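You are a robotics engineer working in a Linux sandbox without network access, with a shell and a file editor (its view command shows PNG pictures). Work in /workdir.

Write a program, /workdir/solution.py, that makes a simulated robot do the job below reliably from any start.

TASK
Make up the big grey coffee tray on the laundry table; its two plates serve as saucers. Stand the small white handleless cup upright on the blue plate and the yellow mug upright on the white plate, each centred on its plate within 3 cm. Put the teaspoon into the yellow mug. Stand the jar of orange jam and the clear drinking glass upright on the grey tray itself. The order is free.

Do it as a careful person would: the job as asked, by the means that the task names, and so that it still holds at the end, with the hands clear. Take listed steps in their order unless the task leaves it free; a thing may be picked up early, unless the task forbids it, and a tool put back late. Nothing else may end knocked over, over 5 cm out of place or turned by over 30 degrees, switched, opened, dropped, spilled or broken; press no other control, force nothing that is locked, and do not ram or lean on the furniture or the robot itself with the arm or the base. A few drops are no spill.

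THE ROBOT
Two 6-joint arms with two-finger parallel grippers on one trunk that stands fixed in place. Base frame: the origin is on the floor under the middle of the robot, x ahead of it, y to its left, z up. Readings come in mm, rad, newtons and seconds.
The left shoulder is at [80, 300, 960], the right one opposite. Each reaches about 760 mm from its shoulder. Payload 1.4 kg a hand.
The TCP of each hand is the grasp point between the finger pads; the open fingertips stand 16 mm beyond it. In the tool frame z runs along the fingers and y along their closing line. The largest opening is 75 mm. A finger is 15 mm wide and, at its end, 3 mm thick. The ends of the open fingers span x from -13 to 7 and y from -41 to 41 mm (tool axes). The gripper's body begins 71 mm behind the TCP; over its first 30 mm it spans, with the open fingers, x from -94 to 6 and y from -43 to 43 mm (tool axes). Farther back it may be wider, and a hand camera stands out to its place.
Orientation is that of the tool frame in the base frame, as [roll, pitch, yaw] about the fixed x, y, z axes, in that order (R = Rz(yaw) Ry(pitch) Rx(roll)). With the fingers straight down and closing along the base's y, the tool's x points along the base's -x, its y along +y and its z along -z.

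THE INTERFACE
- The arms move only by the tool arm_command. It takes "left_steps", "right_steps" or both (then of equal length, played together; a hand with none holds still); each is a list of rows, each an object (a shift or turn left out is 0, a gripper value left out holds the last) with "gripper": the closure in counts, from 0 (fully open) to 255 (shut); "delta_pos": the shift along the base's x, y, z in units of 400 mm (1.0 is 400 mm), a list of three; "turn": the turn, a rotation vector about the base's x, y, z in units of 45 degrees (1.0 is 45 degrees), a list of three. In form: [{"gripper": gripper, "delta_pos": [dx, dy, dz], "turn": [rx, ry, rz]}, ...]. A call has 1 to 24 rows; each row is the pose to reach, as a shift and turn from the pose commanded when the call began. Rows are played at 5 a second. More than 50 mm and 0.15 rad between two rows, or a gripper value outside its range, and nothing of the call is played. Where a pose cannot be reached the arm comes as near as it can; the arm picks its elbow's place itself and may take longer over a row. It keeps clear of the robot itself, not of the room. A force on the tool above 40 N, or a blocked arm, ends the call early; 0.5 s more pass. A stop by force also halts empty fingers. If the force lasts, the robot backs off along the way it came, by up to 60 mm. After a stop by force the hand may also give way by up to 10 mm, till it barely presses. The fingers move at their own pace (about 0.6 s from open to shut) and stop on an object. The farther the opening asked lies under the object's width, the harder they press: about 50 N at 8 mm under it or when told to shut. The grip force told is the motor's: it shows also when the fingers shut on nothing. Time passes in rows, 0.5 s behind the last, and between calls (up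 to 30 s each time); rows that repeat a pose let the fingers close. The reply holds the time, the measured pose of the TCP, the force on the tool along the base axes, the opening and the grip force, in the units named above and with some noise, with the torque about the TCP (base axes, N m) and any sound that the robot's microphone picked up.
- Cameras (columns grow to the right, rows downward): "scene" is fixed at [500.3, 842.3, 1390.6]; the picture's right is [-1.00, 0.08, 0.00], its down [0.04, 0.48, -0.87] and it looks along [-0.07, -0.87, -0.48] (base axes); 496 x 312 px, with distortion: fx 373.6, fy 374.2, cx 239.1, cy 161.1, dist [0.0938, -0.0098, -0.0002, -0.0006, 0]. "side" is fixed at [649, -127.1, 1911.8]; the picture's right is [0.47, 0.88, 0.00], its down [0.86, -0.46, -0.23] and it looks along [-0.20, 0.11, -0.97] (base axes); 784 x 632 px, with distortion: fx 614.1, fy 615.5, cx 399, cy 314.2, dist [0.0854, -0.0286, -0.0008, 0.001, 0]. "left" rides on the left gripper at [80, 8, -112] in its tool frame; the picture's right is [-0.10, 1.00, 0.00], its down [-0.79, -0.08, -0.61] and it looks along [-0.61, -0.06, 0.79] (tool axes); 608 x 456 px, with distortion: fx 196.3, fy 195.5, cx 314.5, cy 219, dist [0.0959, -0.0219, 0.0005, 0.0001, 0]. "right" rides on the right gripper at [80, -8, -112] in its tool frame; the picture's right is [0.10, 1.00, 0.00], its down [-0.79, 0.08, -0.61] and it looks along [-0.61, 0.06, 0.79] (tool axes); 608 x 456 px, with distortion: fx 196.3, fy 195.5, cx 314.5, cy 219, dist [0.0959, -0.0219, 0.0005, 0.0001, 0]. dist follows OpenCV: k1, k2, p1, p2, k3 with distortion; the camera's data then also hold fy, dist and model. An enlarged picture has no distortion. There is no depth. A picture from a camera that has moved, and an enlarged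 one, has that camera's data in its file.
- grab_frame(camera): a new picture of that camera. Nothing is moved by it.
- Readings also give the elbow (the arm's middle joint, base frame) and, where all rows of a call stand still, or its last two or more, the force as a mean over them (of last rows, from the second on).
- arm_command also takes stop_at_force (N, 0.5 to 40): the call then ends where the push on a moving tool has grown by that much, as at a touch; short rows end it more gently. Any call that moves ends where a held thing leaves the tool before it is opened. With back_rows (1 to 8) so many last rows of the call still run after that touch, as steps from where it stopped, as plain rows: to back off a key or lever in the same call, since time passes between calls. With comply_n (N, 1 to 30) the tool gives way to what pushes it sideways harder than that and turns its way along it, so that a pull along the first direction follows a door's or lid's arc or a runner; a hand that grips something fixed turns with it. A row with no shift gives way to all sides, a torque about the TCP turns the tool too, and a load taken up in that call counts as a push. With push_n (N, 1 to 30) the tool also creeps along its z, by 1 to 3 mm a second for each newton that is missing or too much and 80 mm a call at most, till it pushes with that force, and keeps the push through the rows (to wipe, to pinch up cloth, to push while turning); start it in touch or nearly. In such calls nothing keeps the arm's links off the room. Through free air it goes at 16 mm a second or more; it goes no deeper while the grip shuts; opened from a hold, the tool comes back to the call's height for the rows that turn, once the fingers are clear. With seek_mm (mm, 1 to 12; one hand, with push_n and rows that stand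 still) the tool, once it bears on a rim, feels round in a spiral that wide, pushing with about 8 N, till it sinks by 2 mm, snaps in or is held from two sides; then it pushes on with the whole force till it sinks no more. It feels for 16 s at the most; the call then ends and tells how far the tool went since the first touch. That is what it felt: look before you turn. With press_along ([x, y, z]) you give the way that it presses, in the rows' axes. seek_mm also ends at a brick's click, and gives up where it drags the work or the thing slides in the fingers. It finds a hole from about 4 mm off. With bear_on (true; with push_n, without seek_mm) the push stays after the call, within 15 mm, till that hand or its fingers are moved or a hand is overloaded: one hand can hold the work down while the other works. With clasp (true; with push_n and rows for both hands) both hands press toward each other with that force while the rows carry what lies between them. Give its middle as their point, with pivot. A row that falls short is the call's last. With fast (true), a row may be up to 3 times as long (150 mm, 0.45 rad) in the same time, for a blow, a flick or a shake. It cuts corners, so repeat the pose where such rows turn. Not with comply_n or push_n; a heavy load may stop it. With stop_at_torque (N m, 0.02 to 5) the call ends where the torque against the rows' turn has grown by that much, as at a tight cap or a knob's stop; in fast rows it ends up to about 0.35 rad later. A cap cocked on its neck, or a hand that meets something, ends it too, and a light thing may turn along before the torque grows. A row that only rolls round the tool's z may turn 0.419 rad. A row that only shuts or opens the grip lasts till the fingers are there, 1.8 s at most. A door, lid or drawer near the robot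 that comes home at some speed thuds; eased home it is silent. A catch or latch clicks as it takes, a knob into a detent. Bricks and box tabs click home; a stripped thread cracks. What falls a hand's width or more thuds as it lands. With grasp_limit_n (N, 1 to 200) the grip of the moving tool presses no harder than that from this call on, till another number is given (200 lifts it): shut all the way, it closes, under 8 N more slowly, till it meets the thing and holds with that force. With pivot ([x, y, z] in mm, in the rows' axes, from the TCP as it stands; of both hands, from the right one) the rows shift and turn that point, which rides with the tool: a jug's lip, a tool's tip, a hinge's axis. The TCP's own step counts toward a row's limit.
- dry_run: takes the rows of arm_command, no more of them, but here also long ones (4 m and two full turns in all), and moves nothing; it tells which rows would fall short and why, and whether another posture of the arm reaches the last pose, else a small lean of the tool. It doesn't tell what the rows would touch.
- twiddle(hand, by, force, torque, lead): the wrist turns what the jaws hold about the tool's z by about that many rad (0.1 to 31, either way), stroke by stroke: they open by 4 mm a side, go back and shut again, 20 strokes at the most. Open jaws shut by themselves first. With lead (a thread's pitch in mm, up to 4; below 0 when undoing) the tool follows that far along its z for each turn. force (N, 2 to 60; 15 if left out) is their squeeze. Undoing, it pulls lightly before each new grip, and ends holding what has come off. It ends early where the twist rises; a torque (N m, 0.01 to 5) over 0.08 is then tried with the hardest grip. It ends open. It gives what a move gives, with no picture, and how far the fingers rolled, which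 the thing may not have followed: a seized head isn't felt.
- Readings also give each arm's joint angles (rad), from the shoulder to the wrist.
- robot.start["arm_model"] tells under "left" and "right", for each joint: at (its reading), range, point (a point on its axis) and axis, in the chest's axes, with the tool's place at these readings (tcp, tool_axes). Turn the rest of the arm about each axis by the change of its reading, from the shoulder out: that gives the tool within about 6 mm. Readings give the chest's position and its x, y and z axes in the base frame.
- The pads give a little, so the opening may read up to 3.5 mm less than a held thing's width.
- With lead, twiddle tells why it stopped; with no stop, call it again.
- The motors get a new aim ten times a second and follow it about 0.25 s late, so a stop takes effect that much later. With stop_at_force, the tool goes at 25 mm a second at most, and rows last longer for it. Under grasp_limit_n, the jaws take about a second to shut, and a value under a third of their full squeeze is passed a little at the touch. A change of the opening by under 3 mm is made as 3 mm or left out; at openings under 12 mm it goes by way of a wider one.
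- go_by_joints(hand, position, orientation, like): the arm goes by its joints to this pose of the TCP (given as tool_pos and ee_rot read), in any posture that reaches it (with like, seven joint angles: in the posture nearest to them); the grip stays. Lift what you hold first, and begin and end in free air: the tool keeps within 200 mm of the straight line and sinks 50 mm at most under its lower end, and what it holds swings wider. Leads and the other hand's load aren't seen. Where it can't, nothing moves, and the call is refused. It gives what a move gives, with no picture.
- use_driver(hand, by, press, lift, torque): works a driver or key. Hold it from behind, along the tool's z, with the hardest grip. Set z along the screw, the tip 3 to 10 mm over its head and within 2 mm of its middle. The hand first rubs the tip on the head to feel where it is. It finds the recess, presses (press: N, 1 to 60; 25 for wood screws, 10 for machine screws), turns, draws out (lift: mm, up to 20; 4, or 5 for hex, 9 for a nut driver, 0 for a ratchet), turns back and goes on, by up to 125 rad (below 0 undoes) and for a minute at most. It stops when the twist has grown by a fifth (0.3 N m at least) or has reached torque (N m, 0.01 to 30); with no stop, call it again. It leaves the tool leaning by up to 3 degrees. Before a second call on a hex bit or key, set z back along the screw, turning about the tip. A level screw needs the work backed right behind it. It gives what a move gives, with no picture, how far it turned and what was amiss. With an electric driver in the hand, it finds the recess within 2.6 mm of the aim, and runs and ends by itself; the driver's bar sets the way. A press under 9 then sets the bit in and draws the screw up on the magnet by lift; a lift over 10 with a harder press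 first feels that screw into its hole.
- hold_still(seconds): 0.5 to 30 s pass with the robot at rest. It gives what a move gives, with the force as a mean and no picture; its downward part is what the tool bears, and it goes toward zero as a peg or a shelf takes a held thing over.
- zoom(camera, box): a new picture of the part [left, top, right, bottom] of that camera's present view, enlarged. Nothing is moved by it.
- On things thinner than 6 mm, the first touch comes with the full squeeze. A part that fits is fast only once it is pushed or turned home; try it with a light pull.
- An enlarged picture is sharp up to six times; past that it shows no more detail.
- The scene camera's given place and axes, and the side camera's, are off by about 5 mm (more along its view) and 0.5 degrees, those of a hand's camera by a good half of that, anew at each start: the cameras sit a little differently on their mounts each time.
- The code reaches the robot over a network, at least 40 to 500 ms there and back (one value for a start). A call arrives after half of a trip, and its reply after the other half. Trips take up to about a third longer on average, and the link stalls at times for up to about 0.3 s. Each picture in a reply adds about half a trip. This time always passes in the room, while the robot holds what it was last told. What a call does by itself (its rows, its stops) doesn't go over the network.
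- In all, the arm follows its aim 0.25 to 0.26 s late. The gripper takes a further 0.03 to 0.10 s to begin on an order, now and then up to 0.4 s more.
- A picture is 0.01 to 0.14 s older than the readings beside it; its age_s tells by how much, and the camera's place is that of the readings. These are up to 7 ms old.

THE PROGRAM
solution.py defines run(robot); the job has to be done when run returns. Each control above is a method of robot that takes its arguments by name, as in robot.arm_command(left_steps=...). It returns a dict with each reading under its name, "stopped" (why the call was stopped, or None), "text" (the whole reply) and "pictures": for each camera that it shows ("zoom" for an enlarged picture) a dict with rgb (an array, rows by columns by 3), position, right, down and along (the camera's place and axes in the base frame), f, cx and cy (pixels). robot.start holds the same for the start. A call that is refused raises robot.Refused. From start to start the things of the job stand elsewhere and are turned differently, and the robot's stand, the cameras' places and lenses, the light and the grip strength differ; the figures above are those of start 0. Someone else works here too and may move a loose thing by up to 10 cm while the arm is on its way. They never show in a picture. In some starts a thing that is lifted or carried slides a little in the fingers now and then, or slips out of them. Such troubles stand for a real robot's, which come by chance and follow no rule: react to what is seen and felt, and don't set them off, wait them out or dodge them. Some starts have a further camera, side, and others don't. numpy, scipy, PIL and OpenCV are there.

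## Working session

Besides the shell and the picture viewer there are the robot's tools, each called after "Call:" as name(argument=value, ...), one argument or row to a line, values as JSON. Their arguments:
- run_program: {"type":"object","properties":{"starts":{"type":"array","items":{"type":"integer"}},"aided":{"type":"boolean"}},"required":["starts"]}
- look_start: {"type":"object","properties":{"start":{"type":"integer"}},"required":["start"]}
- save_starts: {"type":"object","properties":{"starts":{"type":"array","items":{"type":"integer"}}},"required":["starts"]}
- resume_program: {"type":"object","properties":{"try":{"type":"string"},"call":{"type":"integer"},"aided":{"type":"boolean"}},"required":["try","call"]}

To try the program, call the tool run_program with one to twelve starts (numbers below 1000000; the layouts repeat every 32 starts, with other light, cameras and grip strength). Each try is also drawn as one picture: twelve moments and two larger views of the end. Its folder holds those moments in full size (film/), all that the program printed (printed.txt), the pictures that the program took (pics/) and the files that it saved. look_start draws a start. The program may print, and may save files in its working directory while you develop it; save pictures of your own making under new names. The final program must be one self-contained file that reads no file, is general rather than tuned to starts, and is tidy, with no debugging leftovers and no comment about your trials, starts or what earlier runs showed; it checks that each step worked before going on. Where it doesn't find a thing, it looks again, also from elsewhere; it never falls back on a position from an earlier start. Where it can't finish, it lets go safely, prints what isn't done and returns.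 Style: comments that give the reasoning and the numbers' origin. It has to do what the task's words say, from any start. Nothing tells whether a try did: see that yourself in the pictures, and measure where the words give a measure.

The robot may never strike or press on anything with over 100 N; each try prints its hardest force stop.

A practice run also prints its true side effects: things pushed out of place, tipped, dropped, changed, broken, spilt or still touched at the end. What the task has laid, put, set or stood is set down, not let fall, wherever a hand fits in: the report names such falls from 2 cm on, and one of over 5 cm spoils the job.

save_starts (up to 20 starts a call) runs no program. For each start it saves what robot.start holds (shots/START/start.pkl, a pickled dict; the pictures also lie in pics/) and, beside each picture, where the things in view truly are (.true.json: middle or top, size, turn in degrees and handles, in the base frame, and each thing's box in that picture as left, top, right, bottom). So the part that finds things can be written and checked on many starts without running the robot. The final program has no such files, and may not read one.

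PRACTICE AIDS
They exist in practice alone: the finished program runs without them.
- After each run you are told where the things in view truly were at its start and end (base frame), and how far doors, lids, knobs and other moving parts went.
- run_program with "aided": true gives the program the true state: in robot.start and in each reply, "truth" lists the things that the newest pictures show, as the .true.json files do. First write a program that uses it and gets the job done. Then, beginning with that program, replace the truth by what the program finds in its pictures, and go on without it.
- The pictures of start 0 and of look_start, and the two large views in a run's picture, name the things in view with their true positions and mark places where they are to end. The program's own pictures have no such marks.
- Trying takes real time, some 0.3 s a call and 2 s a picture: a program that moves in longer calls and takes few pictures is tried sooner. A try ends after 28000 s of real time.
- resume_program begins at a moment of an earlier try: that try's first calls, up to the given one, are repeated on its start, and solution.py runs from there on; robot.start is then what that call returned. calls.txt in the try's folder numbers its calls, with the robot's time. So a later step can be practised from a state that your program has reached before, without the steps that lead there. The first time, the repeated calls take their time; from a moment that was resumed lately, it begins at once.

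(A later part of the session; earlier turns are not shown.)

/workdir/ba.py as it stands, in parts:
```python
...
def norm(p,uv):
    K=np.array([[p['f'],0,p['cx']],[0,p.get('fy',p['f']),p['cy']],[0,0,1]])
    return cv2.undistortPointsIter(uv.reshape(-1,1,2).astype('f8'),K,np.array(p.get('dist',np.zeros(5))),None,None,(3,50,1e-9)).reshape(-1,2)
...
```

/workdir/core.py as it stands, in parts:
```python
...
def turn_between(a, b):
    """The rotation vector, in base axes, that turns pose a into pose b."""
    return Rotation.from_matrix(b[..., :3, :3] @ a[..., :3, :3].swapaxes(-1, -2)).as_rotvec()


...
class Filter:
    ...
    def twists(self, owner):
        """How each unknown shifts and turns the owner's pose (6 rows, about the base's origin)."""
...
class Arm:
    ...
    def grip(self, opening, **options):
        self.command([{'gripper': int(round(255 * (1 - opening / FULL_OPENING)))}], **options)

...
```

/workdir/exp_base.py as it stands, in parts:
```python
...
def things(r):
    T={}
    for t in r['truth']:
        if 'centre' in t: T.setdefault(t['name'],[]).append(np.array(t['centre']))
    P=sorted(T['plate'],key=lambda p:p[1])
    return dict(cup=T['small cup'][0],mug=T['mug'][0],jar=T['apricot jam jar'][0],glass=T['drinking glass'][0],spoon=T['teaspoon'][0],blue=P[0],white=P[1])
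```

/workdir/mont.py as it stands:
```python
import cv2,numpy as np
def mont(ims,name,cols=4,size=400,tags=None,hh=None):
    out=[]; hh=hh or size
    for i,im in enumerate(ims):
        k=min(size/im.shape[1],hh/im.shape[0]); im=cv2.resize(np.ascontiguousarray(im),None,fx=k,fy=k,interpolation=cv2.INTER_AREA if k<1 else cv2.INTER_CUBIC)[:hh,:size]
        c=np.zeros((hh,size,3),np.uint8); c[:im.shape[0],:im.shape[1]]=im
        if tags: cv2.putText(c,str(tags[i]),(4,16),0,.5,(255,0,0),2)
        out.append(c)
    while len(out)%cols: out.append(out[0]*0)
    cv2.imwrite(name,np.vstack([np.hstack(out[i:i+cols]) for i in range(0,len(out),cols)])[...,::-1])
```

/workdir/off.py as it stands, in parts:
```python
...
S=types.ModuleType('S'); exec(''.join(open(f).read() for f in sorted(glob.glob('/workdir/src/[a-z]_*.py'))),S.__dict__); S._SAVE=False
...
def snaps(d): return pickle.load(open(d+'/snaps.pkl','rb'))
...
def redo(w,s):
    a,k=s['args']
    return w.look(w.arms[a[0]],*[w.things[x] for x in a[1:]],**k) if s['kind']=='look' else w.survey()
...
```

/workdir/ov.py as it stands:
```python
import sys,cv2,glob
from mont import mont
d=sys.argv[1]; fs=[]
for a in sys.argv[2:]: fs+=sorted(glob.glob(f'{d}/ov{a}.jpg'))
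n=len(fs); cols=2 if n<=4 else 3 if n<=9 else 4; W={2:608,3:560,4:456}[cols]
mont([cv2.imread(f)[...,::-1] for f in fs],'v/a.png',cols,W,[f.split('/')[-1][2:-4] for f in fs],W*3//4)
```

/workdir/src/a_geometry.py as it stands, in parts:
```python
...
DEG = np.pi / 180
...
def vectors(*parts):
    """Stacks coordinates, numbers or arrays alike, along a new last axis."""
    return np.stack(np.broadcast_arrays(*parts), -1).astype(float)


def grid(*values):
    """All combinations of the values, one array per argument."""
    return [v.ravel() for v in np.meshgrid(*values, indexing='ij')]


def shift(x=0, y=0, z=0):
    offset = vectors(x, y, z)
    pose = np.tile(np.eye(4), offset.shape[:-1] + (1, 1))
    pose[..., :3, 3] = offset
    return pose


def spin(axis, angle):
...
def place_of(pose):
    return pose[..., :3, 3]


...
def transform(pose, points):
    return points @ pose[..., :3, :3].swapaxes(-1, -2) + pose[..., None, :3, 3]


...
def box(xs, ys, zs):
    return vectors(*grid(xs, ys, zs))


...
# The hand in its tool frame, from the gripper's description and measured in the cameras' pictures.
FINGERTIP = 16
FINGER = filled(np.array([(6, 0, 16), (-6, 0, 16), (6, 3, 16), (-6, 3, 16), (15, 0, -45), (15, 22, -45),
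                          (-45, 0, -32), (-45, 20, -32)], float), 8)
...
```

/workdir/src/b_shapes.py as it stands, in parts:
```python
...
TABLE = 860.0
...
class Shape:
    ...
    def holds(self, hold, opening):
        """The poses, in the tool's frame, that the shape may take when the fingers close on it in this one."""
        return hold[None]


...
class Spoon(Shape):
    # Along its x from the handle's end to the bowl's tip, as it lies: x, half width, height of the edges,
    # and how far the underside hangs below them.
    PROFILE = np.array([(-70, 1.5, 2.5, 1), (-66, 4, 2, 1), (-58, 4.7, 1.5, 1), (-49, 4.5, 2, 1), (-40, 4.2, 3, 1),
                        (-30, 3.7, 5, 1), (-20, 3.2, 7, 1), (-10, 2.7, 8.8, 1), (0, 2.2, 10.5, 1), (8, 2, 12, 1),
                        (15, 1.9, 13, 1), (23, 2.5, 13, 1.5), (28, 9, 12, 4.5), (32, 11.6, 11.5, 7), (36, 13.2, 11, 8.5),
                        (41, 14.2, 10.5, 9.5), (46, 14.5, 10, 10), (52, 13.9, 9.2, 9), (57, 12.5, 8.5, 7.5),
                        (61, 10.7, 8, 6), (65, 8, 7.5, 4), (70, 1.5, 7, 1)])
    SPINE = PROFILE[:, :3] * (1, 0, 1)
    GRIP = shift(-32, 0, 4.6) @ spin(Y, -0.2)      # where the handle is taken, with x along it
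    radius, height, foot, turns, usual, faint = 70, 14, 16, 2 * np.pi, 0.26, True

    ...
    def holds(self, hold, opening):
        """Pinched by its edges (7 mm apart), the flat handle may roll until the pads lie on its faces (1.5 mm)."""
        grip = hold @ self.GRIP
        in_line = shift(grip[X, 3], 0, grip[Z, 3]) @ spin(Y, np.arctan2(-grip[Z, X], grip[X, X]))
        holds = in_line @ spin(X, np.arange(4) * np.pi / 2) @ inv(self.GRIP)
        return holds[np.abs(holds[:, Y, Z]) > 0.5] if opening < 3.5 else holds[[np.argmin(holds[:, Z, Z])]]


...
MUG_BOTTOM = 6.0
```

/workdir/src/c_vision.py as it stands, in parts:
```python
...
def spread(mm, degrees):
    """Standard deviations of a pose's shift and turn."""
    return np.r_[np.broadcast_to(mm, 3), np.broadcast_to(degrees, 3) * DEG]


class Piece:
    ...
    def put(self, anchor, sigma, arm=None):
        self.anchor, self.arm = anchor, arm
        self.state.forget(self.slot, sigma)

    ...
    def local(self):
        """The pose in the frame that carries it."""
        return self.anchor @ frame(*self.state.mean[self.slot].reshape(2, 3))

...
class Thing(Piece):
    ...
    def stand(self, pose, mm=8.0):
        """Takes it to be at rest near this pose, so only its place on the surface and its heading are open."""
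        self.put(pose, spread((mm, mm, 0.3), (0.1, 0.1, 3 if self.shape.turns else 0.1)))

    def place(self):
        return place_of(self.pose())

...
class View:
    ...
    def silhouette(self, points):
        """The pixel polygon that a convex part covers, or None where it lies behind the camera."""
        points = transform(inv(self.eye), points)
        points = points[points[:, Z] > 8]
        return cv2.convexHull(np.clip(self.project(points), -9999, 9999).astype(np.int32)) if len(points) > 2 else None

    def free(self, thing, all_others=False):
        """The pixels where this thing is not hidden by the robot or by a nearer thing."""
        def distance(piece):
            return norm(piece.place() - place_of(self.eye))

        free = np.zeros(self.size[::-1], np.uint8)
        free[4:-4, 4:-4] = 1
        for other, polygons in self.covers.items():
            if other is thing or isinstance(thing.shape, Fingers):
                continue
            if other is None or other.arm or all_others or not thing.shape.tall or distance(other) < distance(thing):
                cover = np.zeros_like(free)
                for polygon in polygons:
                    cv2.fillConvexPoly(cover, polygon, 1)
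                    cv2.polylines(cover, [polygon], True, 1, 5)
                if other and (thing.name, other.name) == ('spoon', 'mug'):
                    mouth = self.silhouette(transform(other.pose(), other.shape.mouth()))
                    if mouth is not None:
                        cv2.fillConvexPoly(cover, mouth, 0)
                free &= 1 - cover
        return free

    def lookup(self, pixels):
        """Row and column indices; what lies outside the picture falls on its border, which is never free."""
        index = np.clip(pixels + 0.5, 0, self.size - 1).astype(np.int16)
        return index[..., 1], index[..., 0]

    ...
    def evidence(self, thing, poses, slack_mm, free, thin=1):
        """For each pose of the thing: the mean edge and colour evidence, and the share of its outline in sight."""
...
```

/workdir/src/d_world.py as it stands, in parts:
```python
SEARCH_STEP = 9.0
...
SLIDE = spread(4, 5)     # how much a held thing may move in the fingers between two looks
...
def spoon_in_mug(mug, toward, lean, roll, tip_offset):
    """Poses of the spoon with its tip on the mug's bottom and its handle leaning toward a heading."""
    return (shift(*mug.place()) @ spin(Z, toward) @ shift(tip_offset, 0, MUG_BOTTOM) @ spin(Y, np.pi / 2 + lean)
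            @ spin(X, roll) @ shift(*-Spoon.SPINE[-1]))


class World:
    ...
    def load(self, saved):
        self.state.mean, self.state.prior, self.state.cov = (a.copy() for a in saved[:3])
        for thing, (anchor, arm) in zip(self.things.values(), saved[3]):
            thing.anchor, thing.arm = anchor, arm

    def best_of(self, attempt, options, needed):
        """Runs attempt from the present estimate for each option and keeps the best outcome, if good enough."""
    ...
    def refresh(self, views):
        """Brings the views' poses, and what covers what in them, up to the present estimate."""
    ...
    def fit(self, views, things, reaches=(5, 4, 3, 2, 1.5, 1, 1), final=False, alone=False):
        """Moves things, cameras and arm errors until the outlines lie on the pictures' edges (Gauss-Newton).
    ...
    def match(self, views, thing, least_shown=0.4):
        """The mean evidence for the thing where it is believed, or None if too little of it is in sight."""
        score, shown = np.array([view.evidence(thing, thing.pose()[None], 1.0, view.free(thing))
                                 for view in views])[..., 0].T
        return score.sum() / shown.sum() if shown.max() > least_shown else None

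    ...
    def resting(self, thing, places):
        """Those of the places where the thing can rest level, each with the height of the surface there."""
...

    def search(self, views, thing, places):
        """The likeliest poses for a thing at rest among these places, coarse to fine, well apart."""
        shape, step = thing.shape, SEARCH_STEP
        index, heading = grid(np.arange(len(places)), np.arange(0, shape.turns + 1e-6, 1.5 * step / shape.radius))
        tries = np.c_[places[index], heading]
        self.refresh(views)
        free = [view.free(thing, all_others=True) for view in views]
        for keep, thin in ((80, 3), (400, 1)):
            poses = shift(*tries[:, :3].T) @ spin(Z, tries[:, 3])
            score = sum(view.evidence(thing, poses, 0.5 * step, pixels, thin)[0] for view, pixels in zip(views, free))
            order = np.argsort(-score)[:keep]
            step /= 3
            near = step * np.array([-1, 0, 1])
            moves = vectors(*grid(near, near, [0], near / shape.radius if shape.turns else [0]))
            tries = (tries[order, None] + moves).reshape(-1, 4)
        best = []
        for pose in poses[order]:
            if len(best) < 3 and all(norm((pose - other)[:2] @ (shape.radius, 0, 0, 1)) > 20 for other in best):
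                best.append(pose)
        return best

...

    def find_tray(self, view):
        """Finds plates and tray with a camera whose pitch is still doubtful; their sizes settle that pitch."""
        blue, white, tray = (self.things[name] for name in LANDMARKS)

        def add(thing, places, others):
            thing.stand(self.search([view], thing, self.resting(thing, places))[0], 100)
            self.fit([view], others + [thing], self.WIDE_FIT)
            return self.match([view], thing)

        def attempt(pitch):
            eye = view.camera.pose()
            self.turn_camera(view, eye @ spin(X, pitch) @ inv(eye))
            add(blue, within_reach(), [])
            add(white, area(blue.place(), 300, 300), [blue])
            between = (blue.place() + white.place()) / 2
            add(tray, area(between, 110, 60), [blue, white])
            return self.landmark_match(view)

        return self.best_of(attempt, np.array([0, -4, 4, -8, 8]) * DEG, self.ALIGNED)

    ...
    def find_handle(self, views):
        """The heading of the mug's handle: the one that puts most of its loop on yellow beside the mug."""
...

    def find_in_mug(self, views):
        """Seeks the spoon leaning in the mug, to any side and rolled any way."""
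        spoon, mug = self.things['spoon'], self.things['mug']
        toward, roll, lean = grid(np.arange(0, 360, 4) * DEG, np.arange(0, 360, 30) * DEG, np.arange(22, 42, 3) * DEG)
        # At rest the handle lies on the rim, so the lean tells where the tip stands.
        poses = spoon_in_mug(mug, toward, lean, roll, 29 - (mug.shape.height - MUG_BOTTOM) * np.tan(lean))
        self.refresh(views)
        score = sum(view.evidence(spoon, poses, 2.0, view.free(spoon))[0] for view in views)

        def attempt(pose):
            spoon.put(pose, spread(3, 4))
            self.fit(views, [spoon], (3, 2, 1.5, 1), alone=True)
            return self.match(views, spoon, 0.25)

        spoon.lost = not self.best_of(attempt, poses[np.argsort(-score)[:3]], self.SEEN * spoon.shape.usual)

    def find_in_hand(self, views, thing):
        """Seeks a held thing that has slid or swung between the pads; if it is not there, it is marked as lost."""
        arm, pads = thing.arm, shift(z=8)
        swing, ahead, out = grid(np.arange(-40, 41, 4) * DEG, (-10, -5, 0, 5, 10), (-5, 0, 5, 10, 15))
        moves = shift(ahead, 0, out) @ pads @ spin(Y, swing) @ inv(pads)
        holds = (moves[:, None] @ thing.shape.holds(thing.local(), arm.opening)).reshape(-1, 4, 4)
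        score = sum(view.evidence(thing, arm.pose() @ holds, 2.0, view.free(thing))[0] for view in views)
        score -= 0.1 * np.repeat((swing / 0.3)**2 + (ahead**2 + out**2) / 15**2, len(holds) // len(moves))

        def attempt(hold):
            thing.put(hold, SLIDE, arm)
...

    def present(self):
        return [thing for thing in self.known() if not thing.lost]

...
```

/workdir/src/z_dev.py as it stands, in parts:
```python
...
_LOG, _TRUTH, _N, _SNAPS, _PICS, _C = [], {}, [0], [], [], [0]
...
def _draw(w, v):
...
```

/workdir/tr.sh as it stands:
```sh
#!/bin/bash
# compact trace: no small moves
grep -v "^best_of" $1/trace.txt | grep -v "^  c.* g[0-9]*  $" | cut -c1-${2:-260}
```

View /workdir/v/a.png

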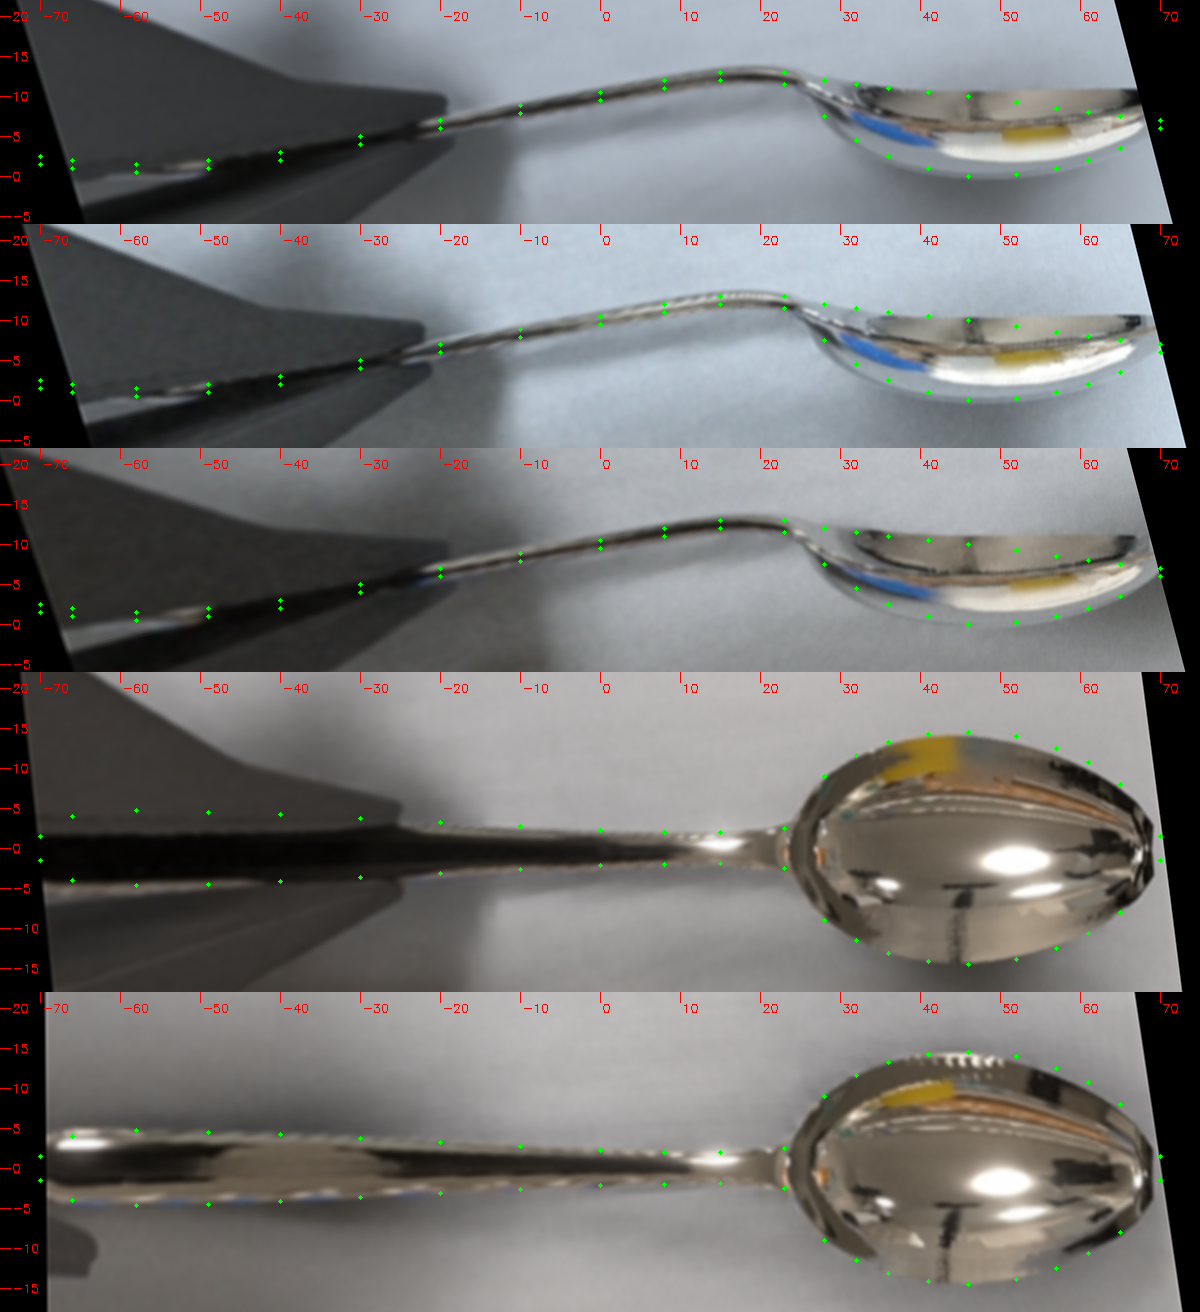

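```bash
cd /workdir && python3 - <<'E'
p='/workdir/src/b_shapes.py'; s=open(p).read()
a=s.index('    PROFILE = np.array([(-70'); b=s.index('    SPINE =')
s=s[:a]+'''    PROFILE = np.array([(-70, 1.5, 2.8, 1.6), (-66, 4, 2.3, 1.6), (-58, 4.7, 1.8, 1.6), (-49, 4.5, 2.4, 1.6),
                        (-40, 4.2, 3.5, 1.6), (-30, 3.7, 5.4, 1.6), (-20, 3.2, 7.3, 1.6), (-10, 2.7, 9.2, 1.6),
                        (0, 2.2, 11, 1.6), (8, 2, 12.4, 1.6), (16, 1.9, 13.4, 1.6), (23, 2.5, 13, 1.6),
                        (28, 9, 10.5, 3), (32, 11.8, 9.5, 5), (36, 13.2, 9, 6.5), (41, 14.1, 8.7, 7.8),
                        (46, 14.4, 8.6, 8.6), (52, 13.7, 8.6, 8.4), (57, 12.3, 8.6, 7.6), (61, 10.5, 8.7, 6.4),
                        (65, 7.8, 8.9, 4.5), (69.5, 2, 9.2, 1.2)])
'''+s[b:]
s=s.replace("        in_line = shift(grip[X, 3], 0, grip[Z, 3]) @","        in_line = shift(grip[X, 3], 0, PADS) @")
s=s.replace("        return hold[None]\n","        return shift(z=np.array([0, 14])) @ hold\n")
open(p,'w').write(s)
p='/workdir/src/a_geometry.py'; s=open(p).read()
s=s.replace("FINGERTIP = 16\n","FINGERTIP, PADS = 16, 9\n")
open(p,'w').write(s)

p='/workdir/src/c_vision.py'; s=open(p).read()
a=s.index('    def free(self'); b=s.index('    def lookup(self')
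s=s[:a]+'''    def free(self, thing, anywhere=False):
        """The pixels where this thing is not hidden by the robot or by a nearer thing, or by any if it may be anywhere."""
        def distance(piece):
            return norm(piece.place() - place_of(self.eye))

        free = np.zeros(self.size[::-1], np.uint8)
        free[4:-4, 4:-4] = 1
        beneath = anywhere or not thing.shape.tall and thing.place()[Z] < TABLE + 20
        for other, polygons in self.covers.items():
            if other is thing or isinstance(thing.shape, Fingers):
                continue
            holder = other and (thing.name, other.name) == ('spoon', 'mug')
            if other is None or other.arm or holder or beneath or distance(other) < distance(thing):
                cover = np.zeros_like(free)
                for polygon in polygons:
                    cv2.fillConvexPoly(cover, polygon, 1)
                    cv2.polylines(cover, [polygon], True, 1, 5)
                mouth = self.silhouette(transform(other.pose(), other.shape.mouth())) if holder else None
                if mouth is not None:
                    cv2.fillConvexPoly(cover, mouth, 0)
                free &= 1 - cover
        return free

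'''+s[b:]
open(p,'w').write(s)

p='/workdir/src/d_world.py'; s=open(p).read()
a=s.index('    def search(self'); b=s.index('    def find_tray(self')
s=s[:a]+'''    def search(self, views, thing, pose_of, tries, steps, anywhere=False):
        """The likeliest poses of a thing, well apart, from a grid of tries that is refined round its best points.

        pose_of makes poses from the columns of tries; a step in any column moves the outline by about SEARCH_STEP.
        """
        self.refresh(views)
        free = [view.free(thing, anywhere) for view in views]
        moves = vectors(*grid(*(np.array([-1, 0, 1]) * step / 3 if step else [0] for step in steps)))
        for slack, thin in ((SEARCH_STEP / 2, 3), (SEARCH_STEP / 6, 1)):
            poses = pose_of(*tries.T)
            score = sum(view.evidence(thing, poses, slack, pixels, thin)[0] for view, pixels in zip(views, free))
            order = np.argsort(-score)
            tries = (tries[order[:80], None] + moves).reshape(-1, len(steps))
        best, ends = [], box((-thing.shape.radius, thing.shape.radius), [0], [0])
        for pose in poses[order[:400]]:
            if len(best) < 3 and all(np.abs(transform(pose - other, ends)).max() > 12 for other in best):
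                best.append(pose)
        return best

    def search_at_rest(self, views, thing, places):
        turn = SEARCH_STEP / thing.shape.radius * bool(thing.shape.turns)
        places = self.resting(thing, places)
        index, heading = grid(np.arange(len(places)), np.arange(0, thing.shape.turns, 1.5 * turn) if turn else [0])
        return self.search(views, thing, lambda x, y, z, heading: shift(x, y, z) @ spin(Z, heading),
                           np.c_[places[index], heading], (SEARCH_STEP, SEARCH_STEP, 0, turn), anywhere=True)

    def settle(self, views, thing, put, poses, least_shown=0.4):
        """Fits a thing from each of the poses and keeps the best; if none is good enough, it is marked as lost."""
        def attempt(pose):
            put(pose)
            self.fit(views, [thing], (3, 2, 1.5, 1), alone=True)
            return self.match(views, thing, least_shown)

        thing.lost = not self.best_of(attempt, poses, self.SEEN * thing.shape.usual)

    def find(self, views, thing, places):
        """Seeks a thing at rest where it was and on these places."""
        before = [] if thing.anchor is None or thing.lost else [thing.pose()]
        self.settle(views, thing, lambda pose: thing.stand(pose, 15), before + self.search_at_rest(views, thing, places))
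        if thing.name == 'mug' and not thing.lost:
            self.find_handle(views)

'''+s[b:]
s=s.replace("self.search([view], thing, self.resting(thing, places))[0]","self.search_at_rest([view], thing, places)[0]")
a=s.index('    def find_in_mug(self'); b=s.index('    def present(self')
s=s[:a]+'''    def find_in_mug(self, views):
        """Seeks the spoon leaning in the mug, to any side and rolled any way."""
        spoon, mug = self.things['spoon'], self.things['mug']

        def pose_of(toward, lean, roll):
            # At rest the handle lies on the rim, so the lean tells where the tip stands.
            return spoon_in_mug(mug, toward, lean, roll, 29 - (mug.shape.height - MUG_BOTTOM) * np.tan(lean))

        steps = np.array([9, 6, 45]) * DEG
        tries = vectors(*grid(np.arange(0, 2 * np.pi, steps[0]), np.arange(20, 40, 6) * DEG, np.arange(0, 2 * np.pi, steps[2])))
        self.settle(views, spoon, lambda pose: spoon.put(pose, spread(3, 4)), self.search(views, spoon, pose_of, tries, steps), 0.25)

    def find_in_hand(self, views, thing):
        """Seeks a held thing that may have slid or swung between the pads."""
        arm, tool = thing.arm, thing.arm.pose()
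        holds = thing.shape.holds(thing.local(), arm.opening)

        def pose_of(index, swing, twist, ahead, out):
            return (tool @ shift(ahead, 0, PADS + out) @ spin(Y, swing) @ spin(Z, twist) @ shift(z=-PADS)
                    @ holds[index.astype(int)])

        tries = vectors(*grid(range(len(holds)), np.arange(-35, 36, 5) * DEG, [0], (-7, 0, 7), (-6, 0, 6)))
        poses = self.search(views, thing, pose_of, tries, (0, 5 * DEG, 6 * DEG, 7, 6))
        self.settle(views, thing, lambda pose: thing.put(inv(tool) @ pose, SLIDE, arm), [thing.pose()] + poses, 0.25)

'''+s[b:]
open(p,'w').write(s)
E
cat > t_sp.py <<'E'
from off import *
import re
for pat in sys.argv[1:]:
  for d in sorted(glob.glob('runs/'+pat)):
    try: st,sn,_=snaps(d)
    except FileNotFoundError: continue
    out=[]
    for s in sn:
        if s['kind']=='look' and 'spoon' in s['args'][0] and (s['things']['spoon'][1] or s['things']['spoon'][0][2,0]<-.5):
            w,views,s=load(d,s['n']); S._LOG.clear(); 
            try: views=redo(w,s)
            except KeyError: out.append('nopic'); continue
            sp=w.things['spoon']; c=transform(sp.pose(),np.array([[0,0,7.]]))[0]-s['truth']['spoon']['centre']
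            m=w.things['mug']; off=m.place()+19.5*m.pose()[:3,0]+(0,0,41)-s['truth']['mug']['centre']
            bo=[l for l in S._LOG if l.startswith('best_of')][0]
            out.append('#%d%s %.2f%s%s'%(s['n'],'' if sp.arm else 'M',(w.match(views,sp,.25) or 0)/sp.shape.usual,'!' if sp.lost else '',str((c-off).round().astype(int).tolist()).replace(' ','')))
            wd=w.arms[s['args'][0][0]].opening if sp.arm else wd
    print(d[5:],'w%.1f'%wd,' '.join(out),flush=True)
E
time python3 t_sp.py '013*' '014*' '015*'
```

```text
013_start1 w1.5 #18 0.90[0,-1,0] #19 0.92[2,-2,-1] #20 0.89[2,-2,-1] #21 0.00![4,-3,1] #22M 1.10[2,-2,-2]
014_start3 w1.5 #19 1.01[1,-2,1] #20 0.89[1,-2,0] #21 0.84[2,-1,0] #22 0.75[2,-2,1] #23M 0.72[5,-2,0]
014_start4 w7.2 #18 1.11[5,1,1] #19 0.93[5,-1,0] #20 1.04[5,0,0] #21 1.00[4,-1,-5] #22M 1.04[4,-1,-2]
014_start5 w6.7 #18 0.94[-1,-2,2] #19 0.91[1,-2,0] #20 0.72[1,-2,1] #21 0.80[2,-3,-1] #22M 1.17[0,-2,-1]
014_start6 w6.8 #18 1.11[-1,0,2] #19 1.00[-1,0,-2] #20 1.03[-1,0,-1] #21 0.50[0,1,-2] #22M 1.04[-1,-2,0]
015_start10 w6.8 #19 1.15[23,24,2] #20 1.10[23,23,-1] #21 1.08[22,23,0] #22 0.99[24,25,1] #23M 0.89[23,21,0]
015_start11 w1.6 #19 0.88[1,-1,1] #20 1.06[0,0,0] #21 1.03[1,-1,2] #22 0.88[0,-1,1] #23M 1.06[0,-3,-1]
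015_start12 w1.5 #18 1.01[1,-2,0] #19 1.02[0,-2,0] #20 1.04[0,-1,0] #21 1.02[0,-1,1] #22 0.97[1,-1,1] #23 0.97[0,-2,0]
015_start13 w7.0 #18 1.04[-1,-2,0] #19 1.09[-1,-1,-1] #20 1.00[0,-2,-1] #21 0.93[0,-3,-1] #22M 1.18[0,-3,-2]
015_start14 w7.0 #18 1.08[-1,-1,2] #19 1.03[1,-2,0] #20 1.00[1,-2,-2] #21 0.98[0,-4,1] #22M 1.03[0,-2,-2]
015_start15 w1.4 #18 0.90[-1,-2,1] #19 0.92[-2,-2,-1] #20 0.95[-1,-2,1] #21 0.84[1,-1,0] #22M 0.66[2,-3,-1]
015_start2 w7.2 #18 1.13[-3,2,1] #19 1.07[-2,3,0] #20 1.08[-2,3,0] #21 1.01[-2,2,-1] #22M 1.04[-2,1,-1]
015_start7 w1.8 #18 0.95[3,-3,2] #19 0.25![-5,4,6] #20 0.92[2,-3,0] #21 1.02[3,-3,0] #22 0.82[2,-4,0] #23M 0.66[6,-3,0]
015_start8 w7.1 #18 1.10[1,1,1] #19 1.01[2,0,0] #20 1.14[2,0,0] #21 0.94[3,0,-1] #22M 1.02[2,-2,-2]
015_start9 w7.1 #18 1.16[-1,1,0] #19 1.17[0,0,0] #20 1.10[0,-1,-1] #21 1.04[0,0,-1] #22M 0.93[0,-1,-1]
real	1m48.707s
user	2m40.868s
sys	0m0.796s
```

```bash
cd /workdir && cat > t1.py <<'E'
from off import *
w,views,s=load('runs/015_start7',19); a=w.arms['right']; p0=a.pose(); print('sigma left', np.sqrt(np.diag(w.state.twists(a)@w.state.cov@w.state.twists(a).T))[3:]/DEG)
ims=[S._draw(w,v) for v in views[:3]]
views=redo(w,s); print(S._LOG); print(place_of(a.pose())-place_of(p0), turn_between(p0,a.pose())/DEG)
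ims+=[S._draw(w,v) for v in views[:3]]
mont(ims,'v/a.png',3,560,None,420)
E
python3 t1.py; ./tr.sh runs/015_start10 230 | head -12
```

```text
sigma left [0.48718194 0.39362202 0.43635482]
["best_of ['0.09', '0.14', '0.12', '0.11']", 'look#0 right n=5: blue 0.99; white 0.83; mug 0.96[-3,1,0]; jar 1.12[-1,-2,2]; cup 0.92[-1,-2,0]; glass 0.82[-1,-1,0]; spoon 0.25!LOST[-8,5,6] HELD tilt 98.6(98) x[0.99, 0.16, 0.04] z[0.16, -0.99, 0.06] at [28.0, 10.0, 8.0]']
[-0.46772279  0.32718207 -0.45379031] [-0.01596094  0.0141937   0.06513525]
look#0 None n=14: blue 0.99; white 1.23; tray 1.02; mug 1.06[2,-5,0]; jar 1.17[2,-5,2]; cup 0.94[4,-5,0]; glass 1.14[2,-5,0]; spoon 1.04[4,-6,0]
plan right mug 1 15 -60 -1.25 -1.25
plan left mug 1 45 4 1.0 1.0
look#1 left n=1: mug 0.96[2,-5,0]; glass 0.77[2,-5,0]
look#2 left n=5: mug 0.87[-14,-36,0]; jar 1.00[2,-6,2]; glass 1.01[2,-5,0]
plan left mug -1 45 4 1.0 1.0
look#3 left n=1: mug 1.17[-14,-36,0]
look#4 left n=1: mug 1.11[-14,-36,0]
miss [ 3.39 -3.58  1.19]
width mug 6.5
look#5 left n=1: mug 1.21[-7,-37,1] HELD tilt 2.0(2) at [50.0, -32.0, 60.0]
put [582.59  -8.84 868.5 ] 1.0
```

View /workdir/v/a.png

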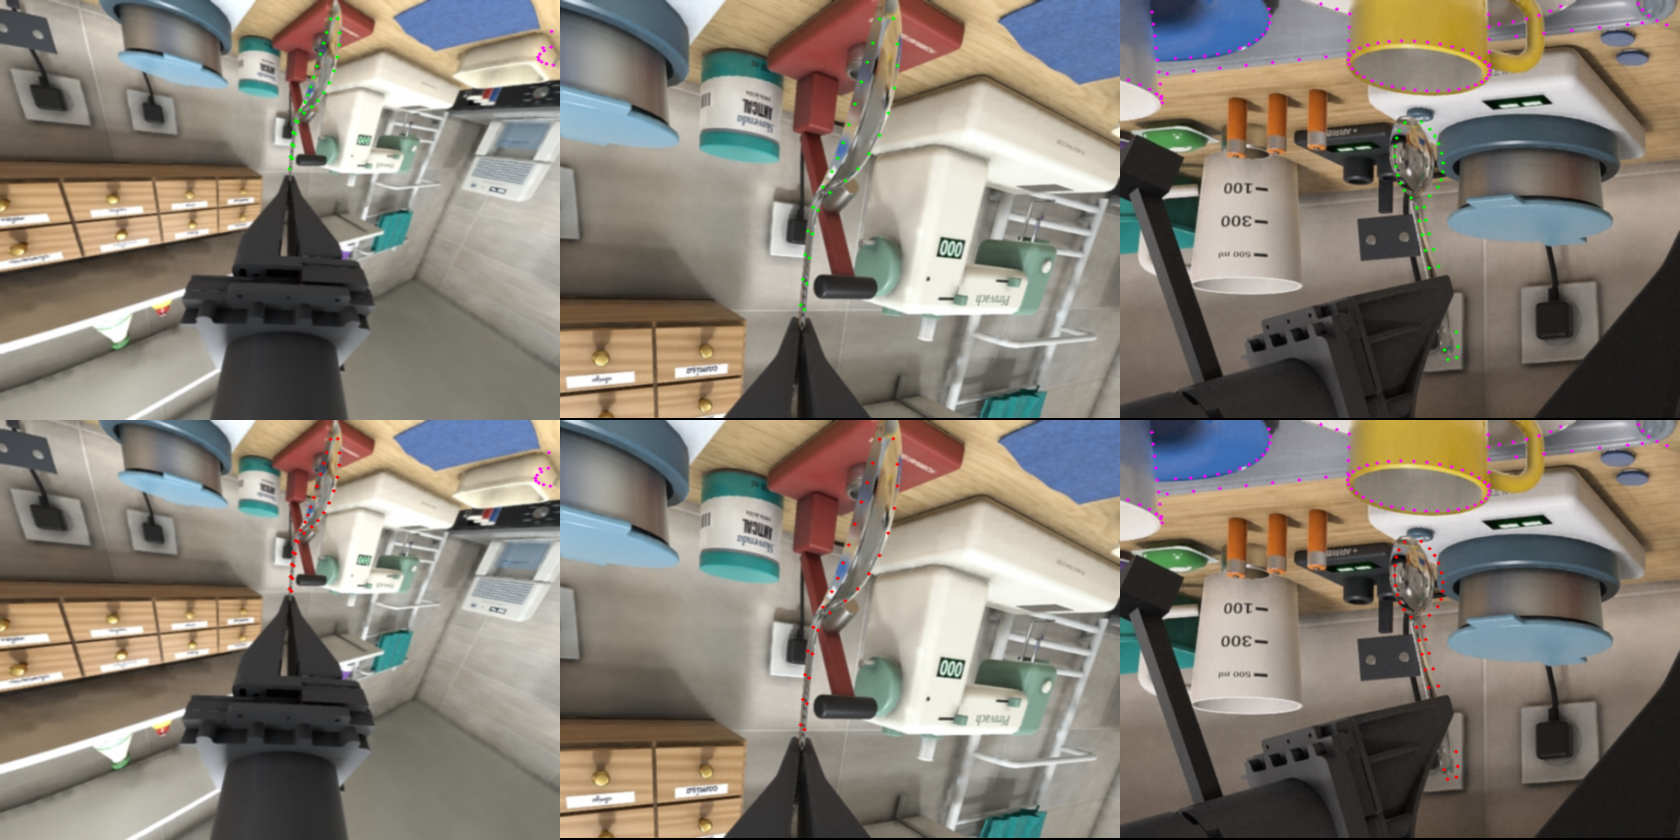

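```bash
cd /workdir && cat > t2.py <<'E'
from off import *
# innovations: tool pose at the start of look k (prediction) against the estimate at the start of look k+1 evaluated at the same joints
R=[]
for d in sorted(glob.glob('runs/01[345]*')):
    try: st,sn,_=snaps(d)
    except FileNotFoundError: continue
    last={}
    for s in sn:
        if s['kind']!='look': continue
        n=s['args'][0][0]; q=s['arms'][n][0]; dq=norm(q-last[n]) if n in last else 9; last[n]=q
        if dq<0.6 or len(R)>70: continue
        w,views,s=load(d,s['n']); a=w.arms[n]; p0=a.pose(); T=w.state.twists(a); c=place_of(p0)
        J=T[:3]+np.cross(T[3:].T,c).T; sig=np.sqrt(np.trace(J@w.state.cov@J.T))
        try: redo(w,s)
        except KeyError: continue
        R.append((dq,sig,norm(place_of(a.pose())-c),norm(turn_between(p0,a.pose()))/DEG)); 
R=np.array(R); print(len(R)); print('sigma',np.percentile(R[:,1],[10,50,90]).round(1),'shift',np.percentile(R[:,2],[50,80,95,100]).round(1),'turn',np.percentile(R[:,3],[50,80,95,100]).round(2))
E
python3 t2.py; python3 ov.py runs/015_start10 01_0 02_0 02_1 02_2 02_3 02_4
```

```text
71
sigma [ 4.4  5.7 11.1] shift [ 2.6  5.1  9.8 18.4] turn [0.25 0.47 0.74 1.3 ]
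```

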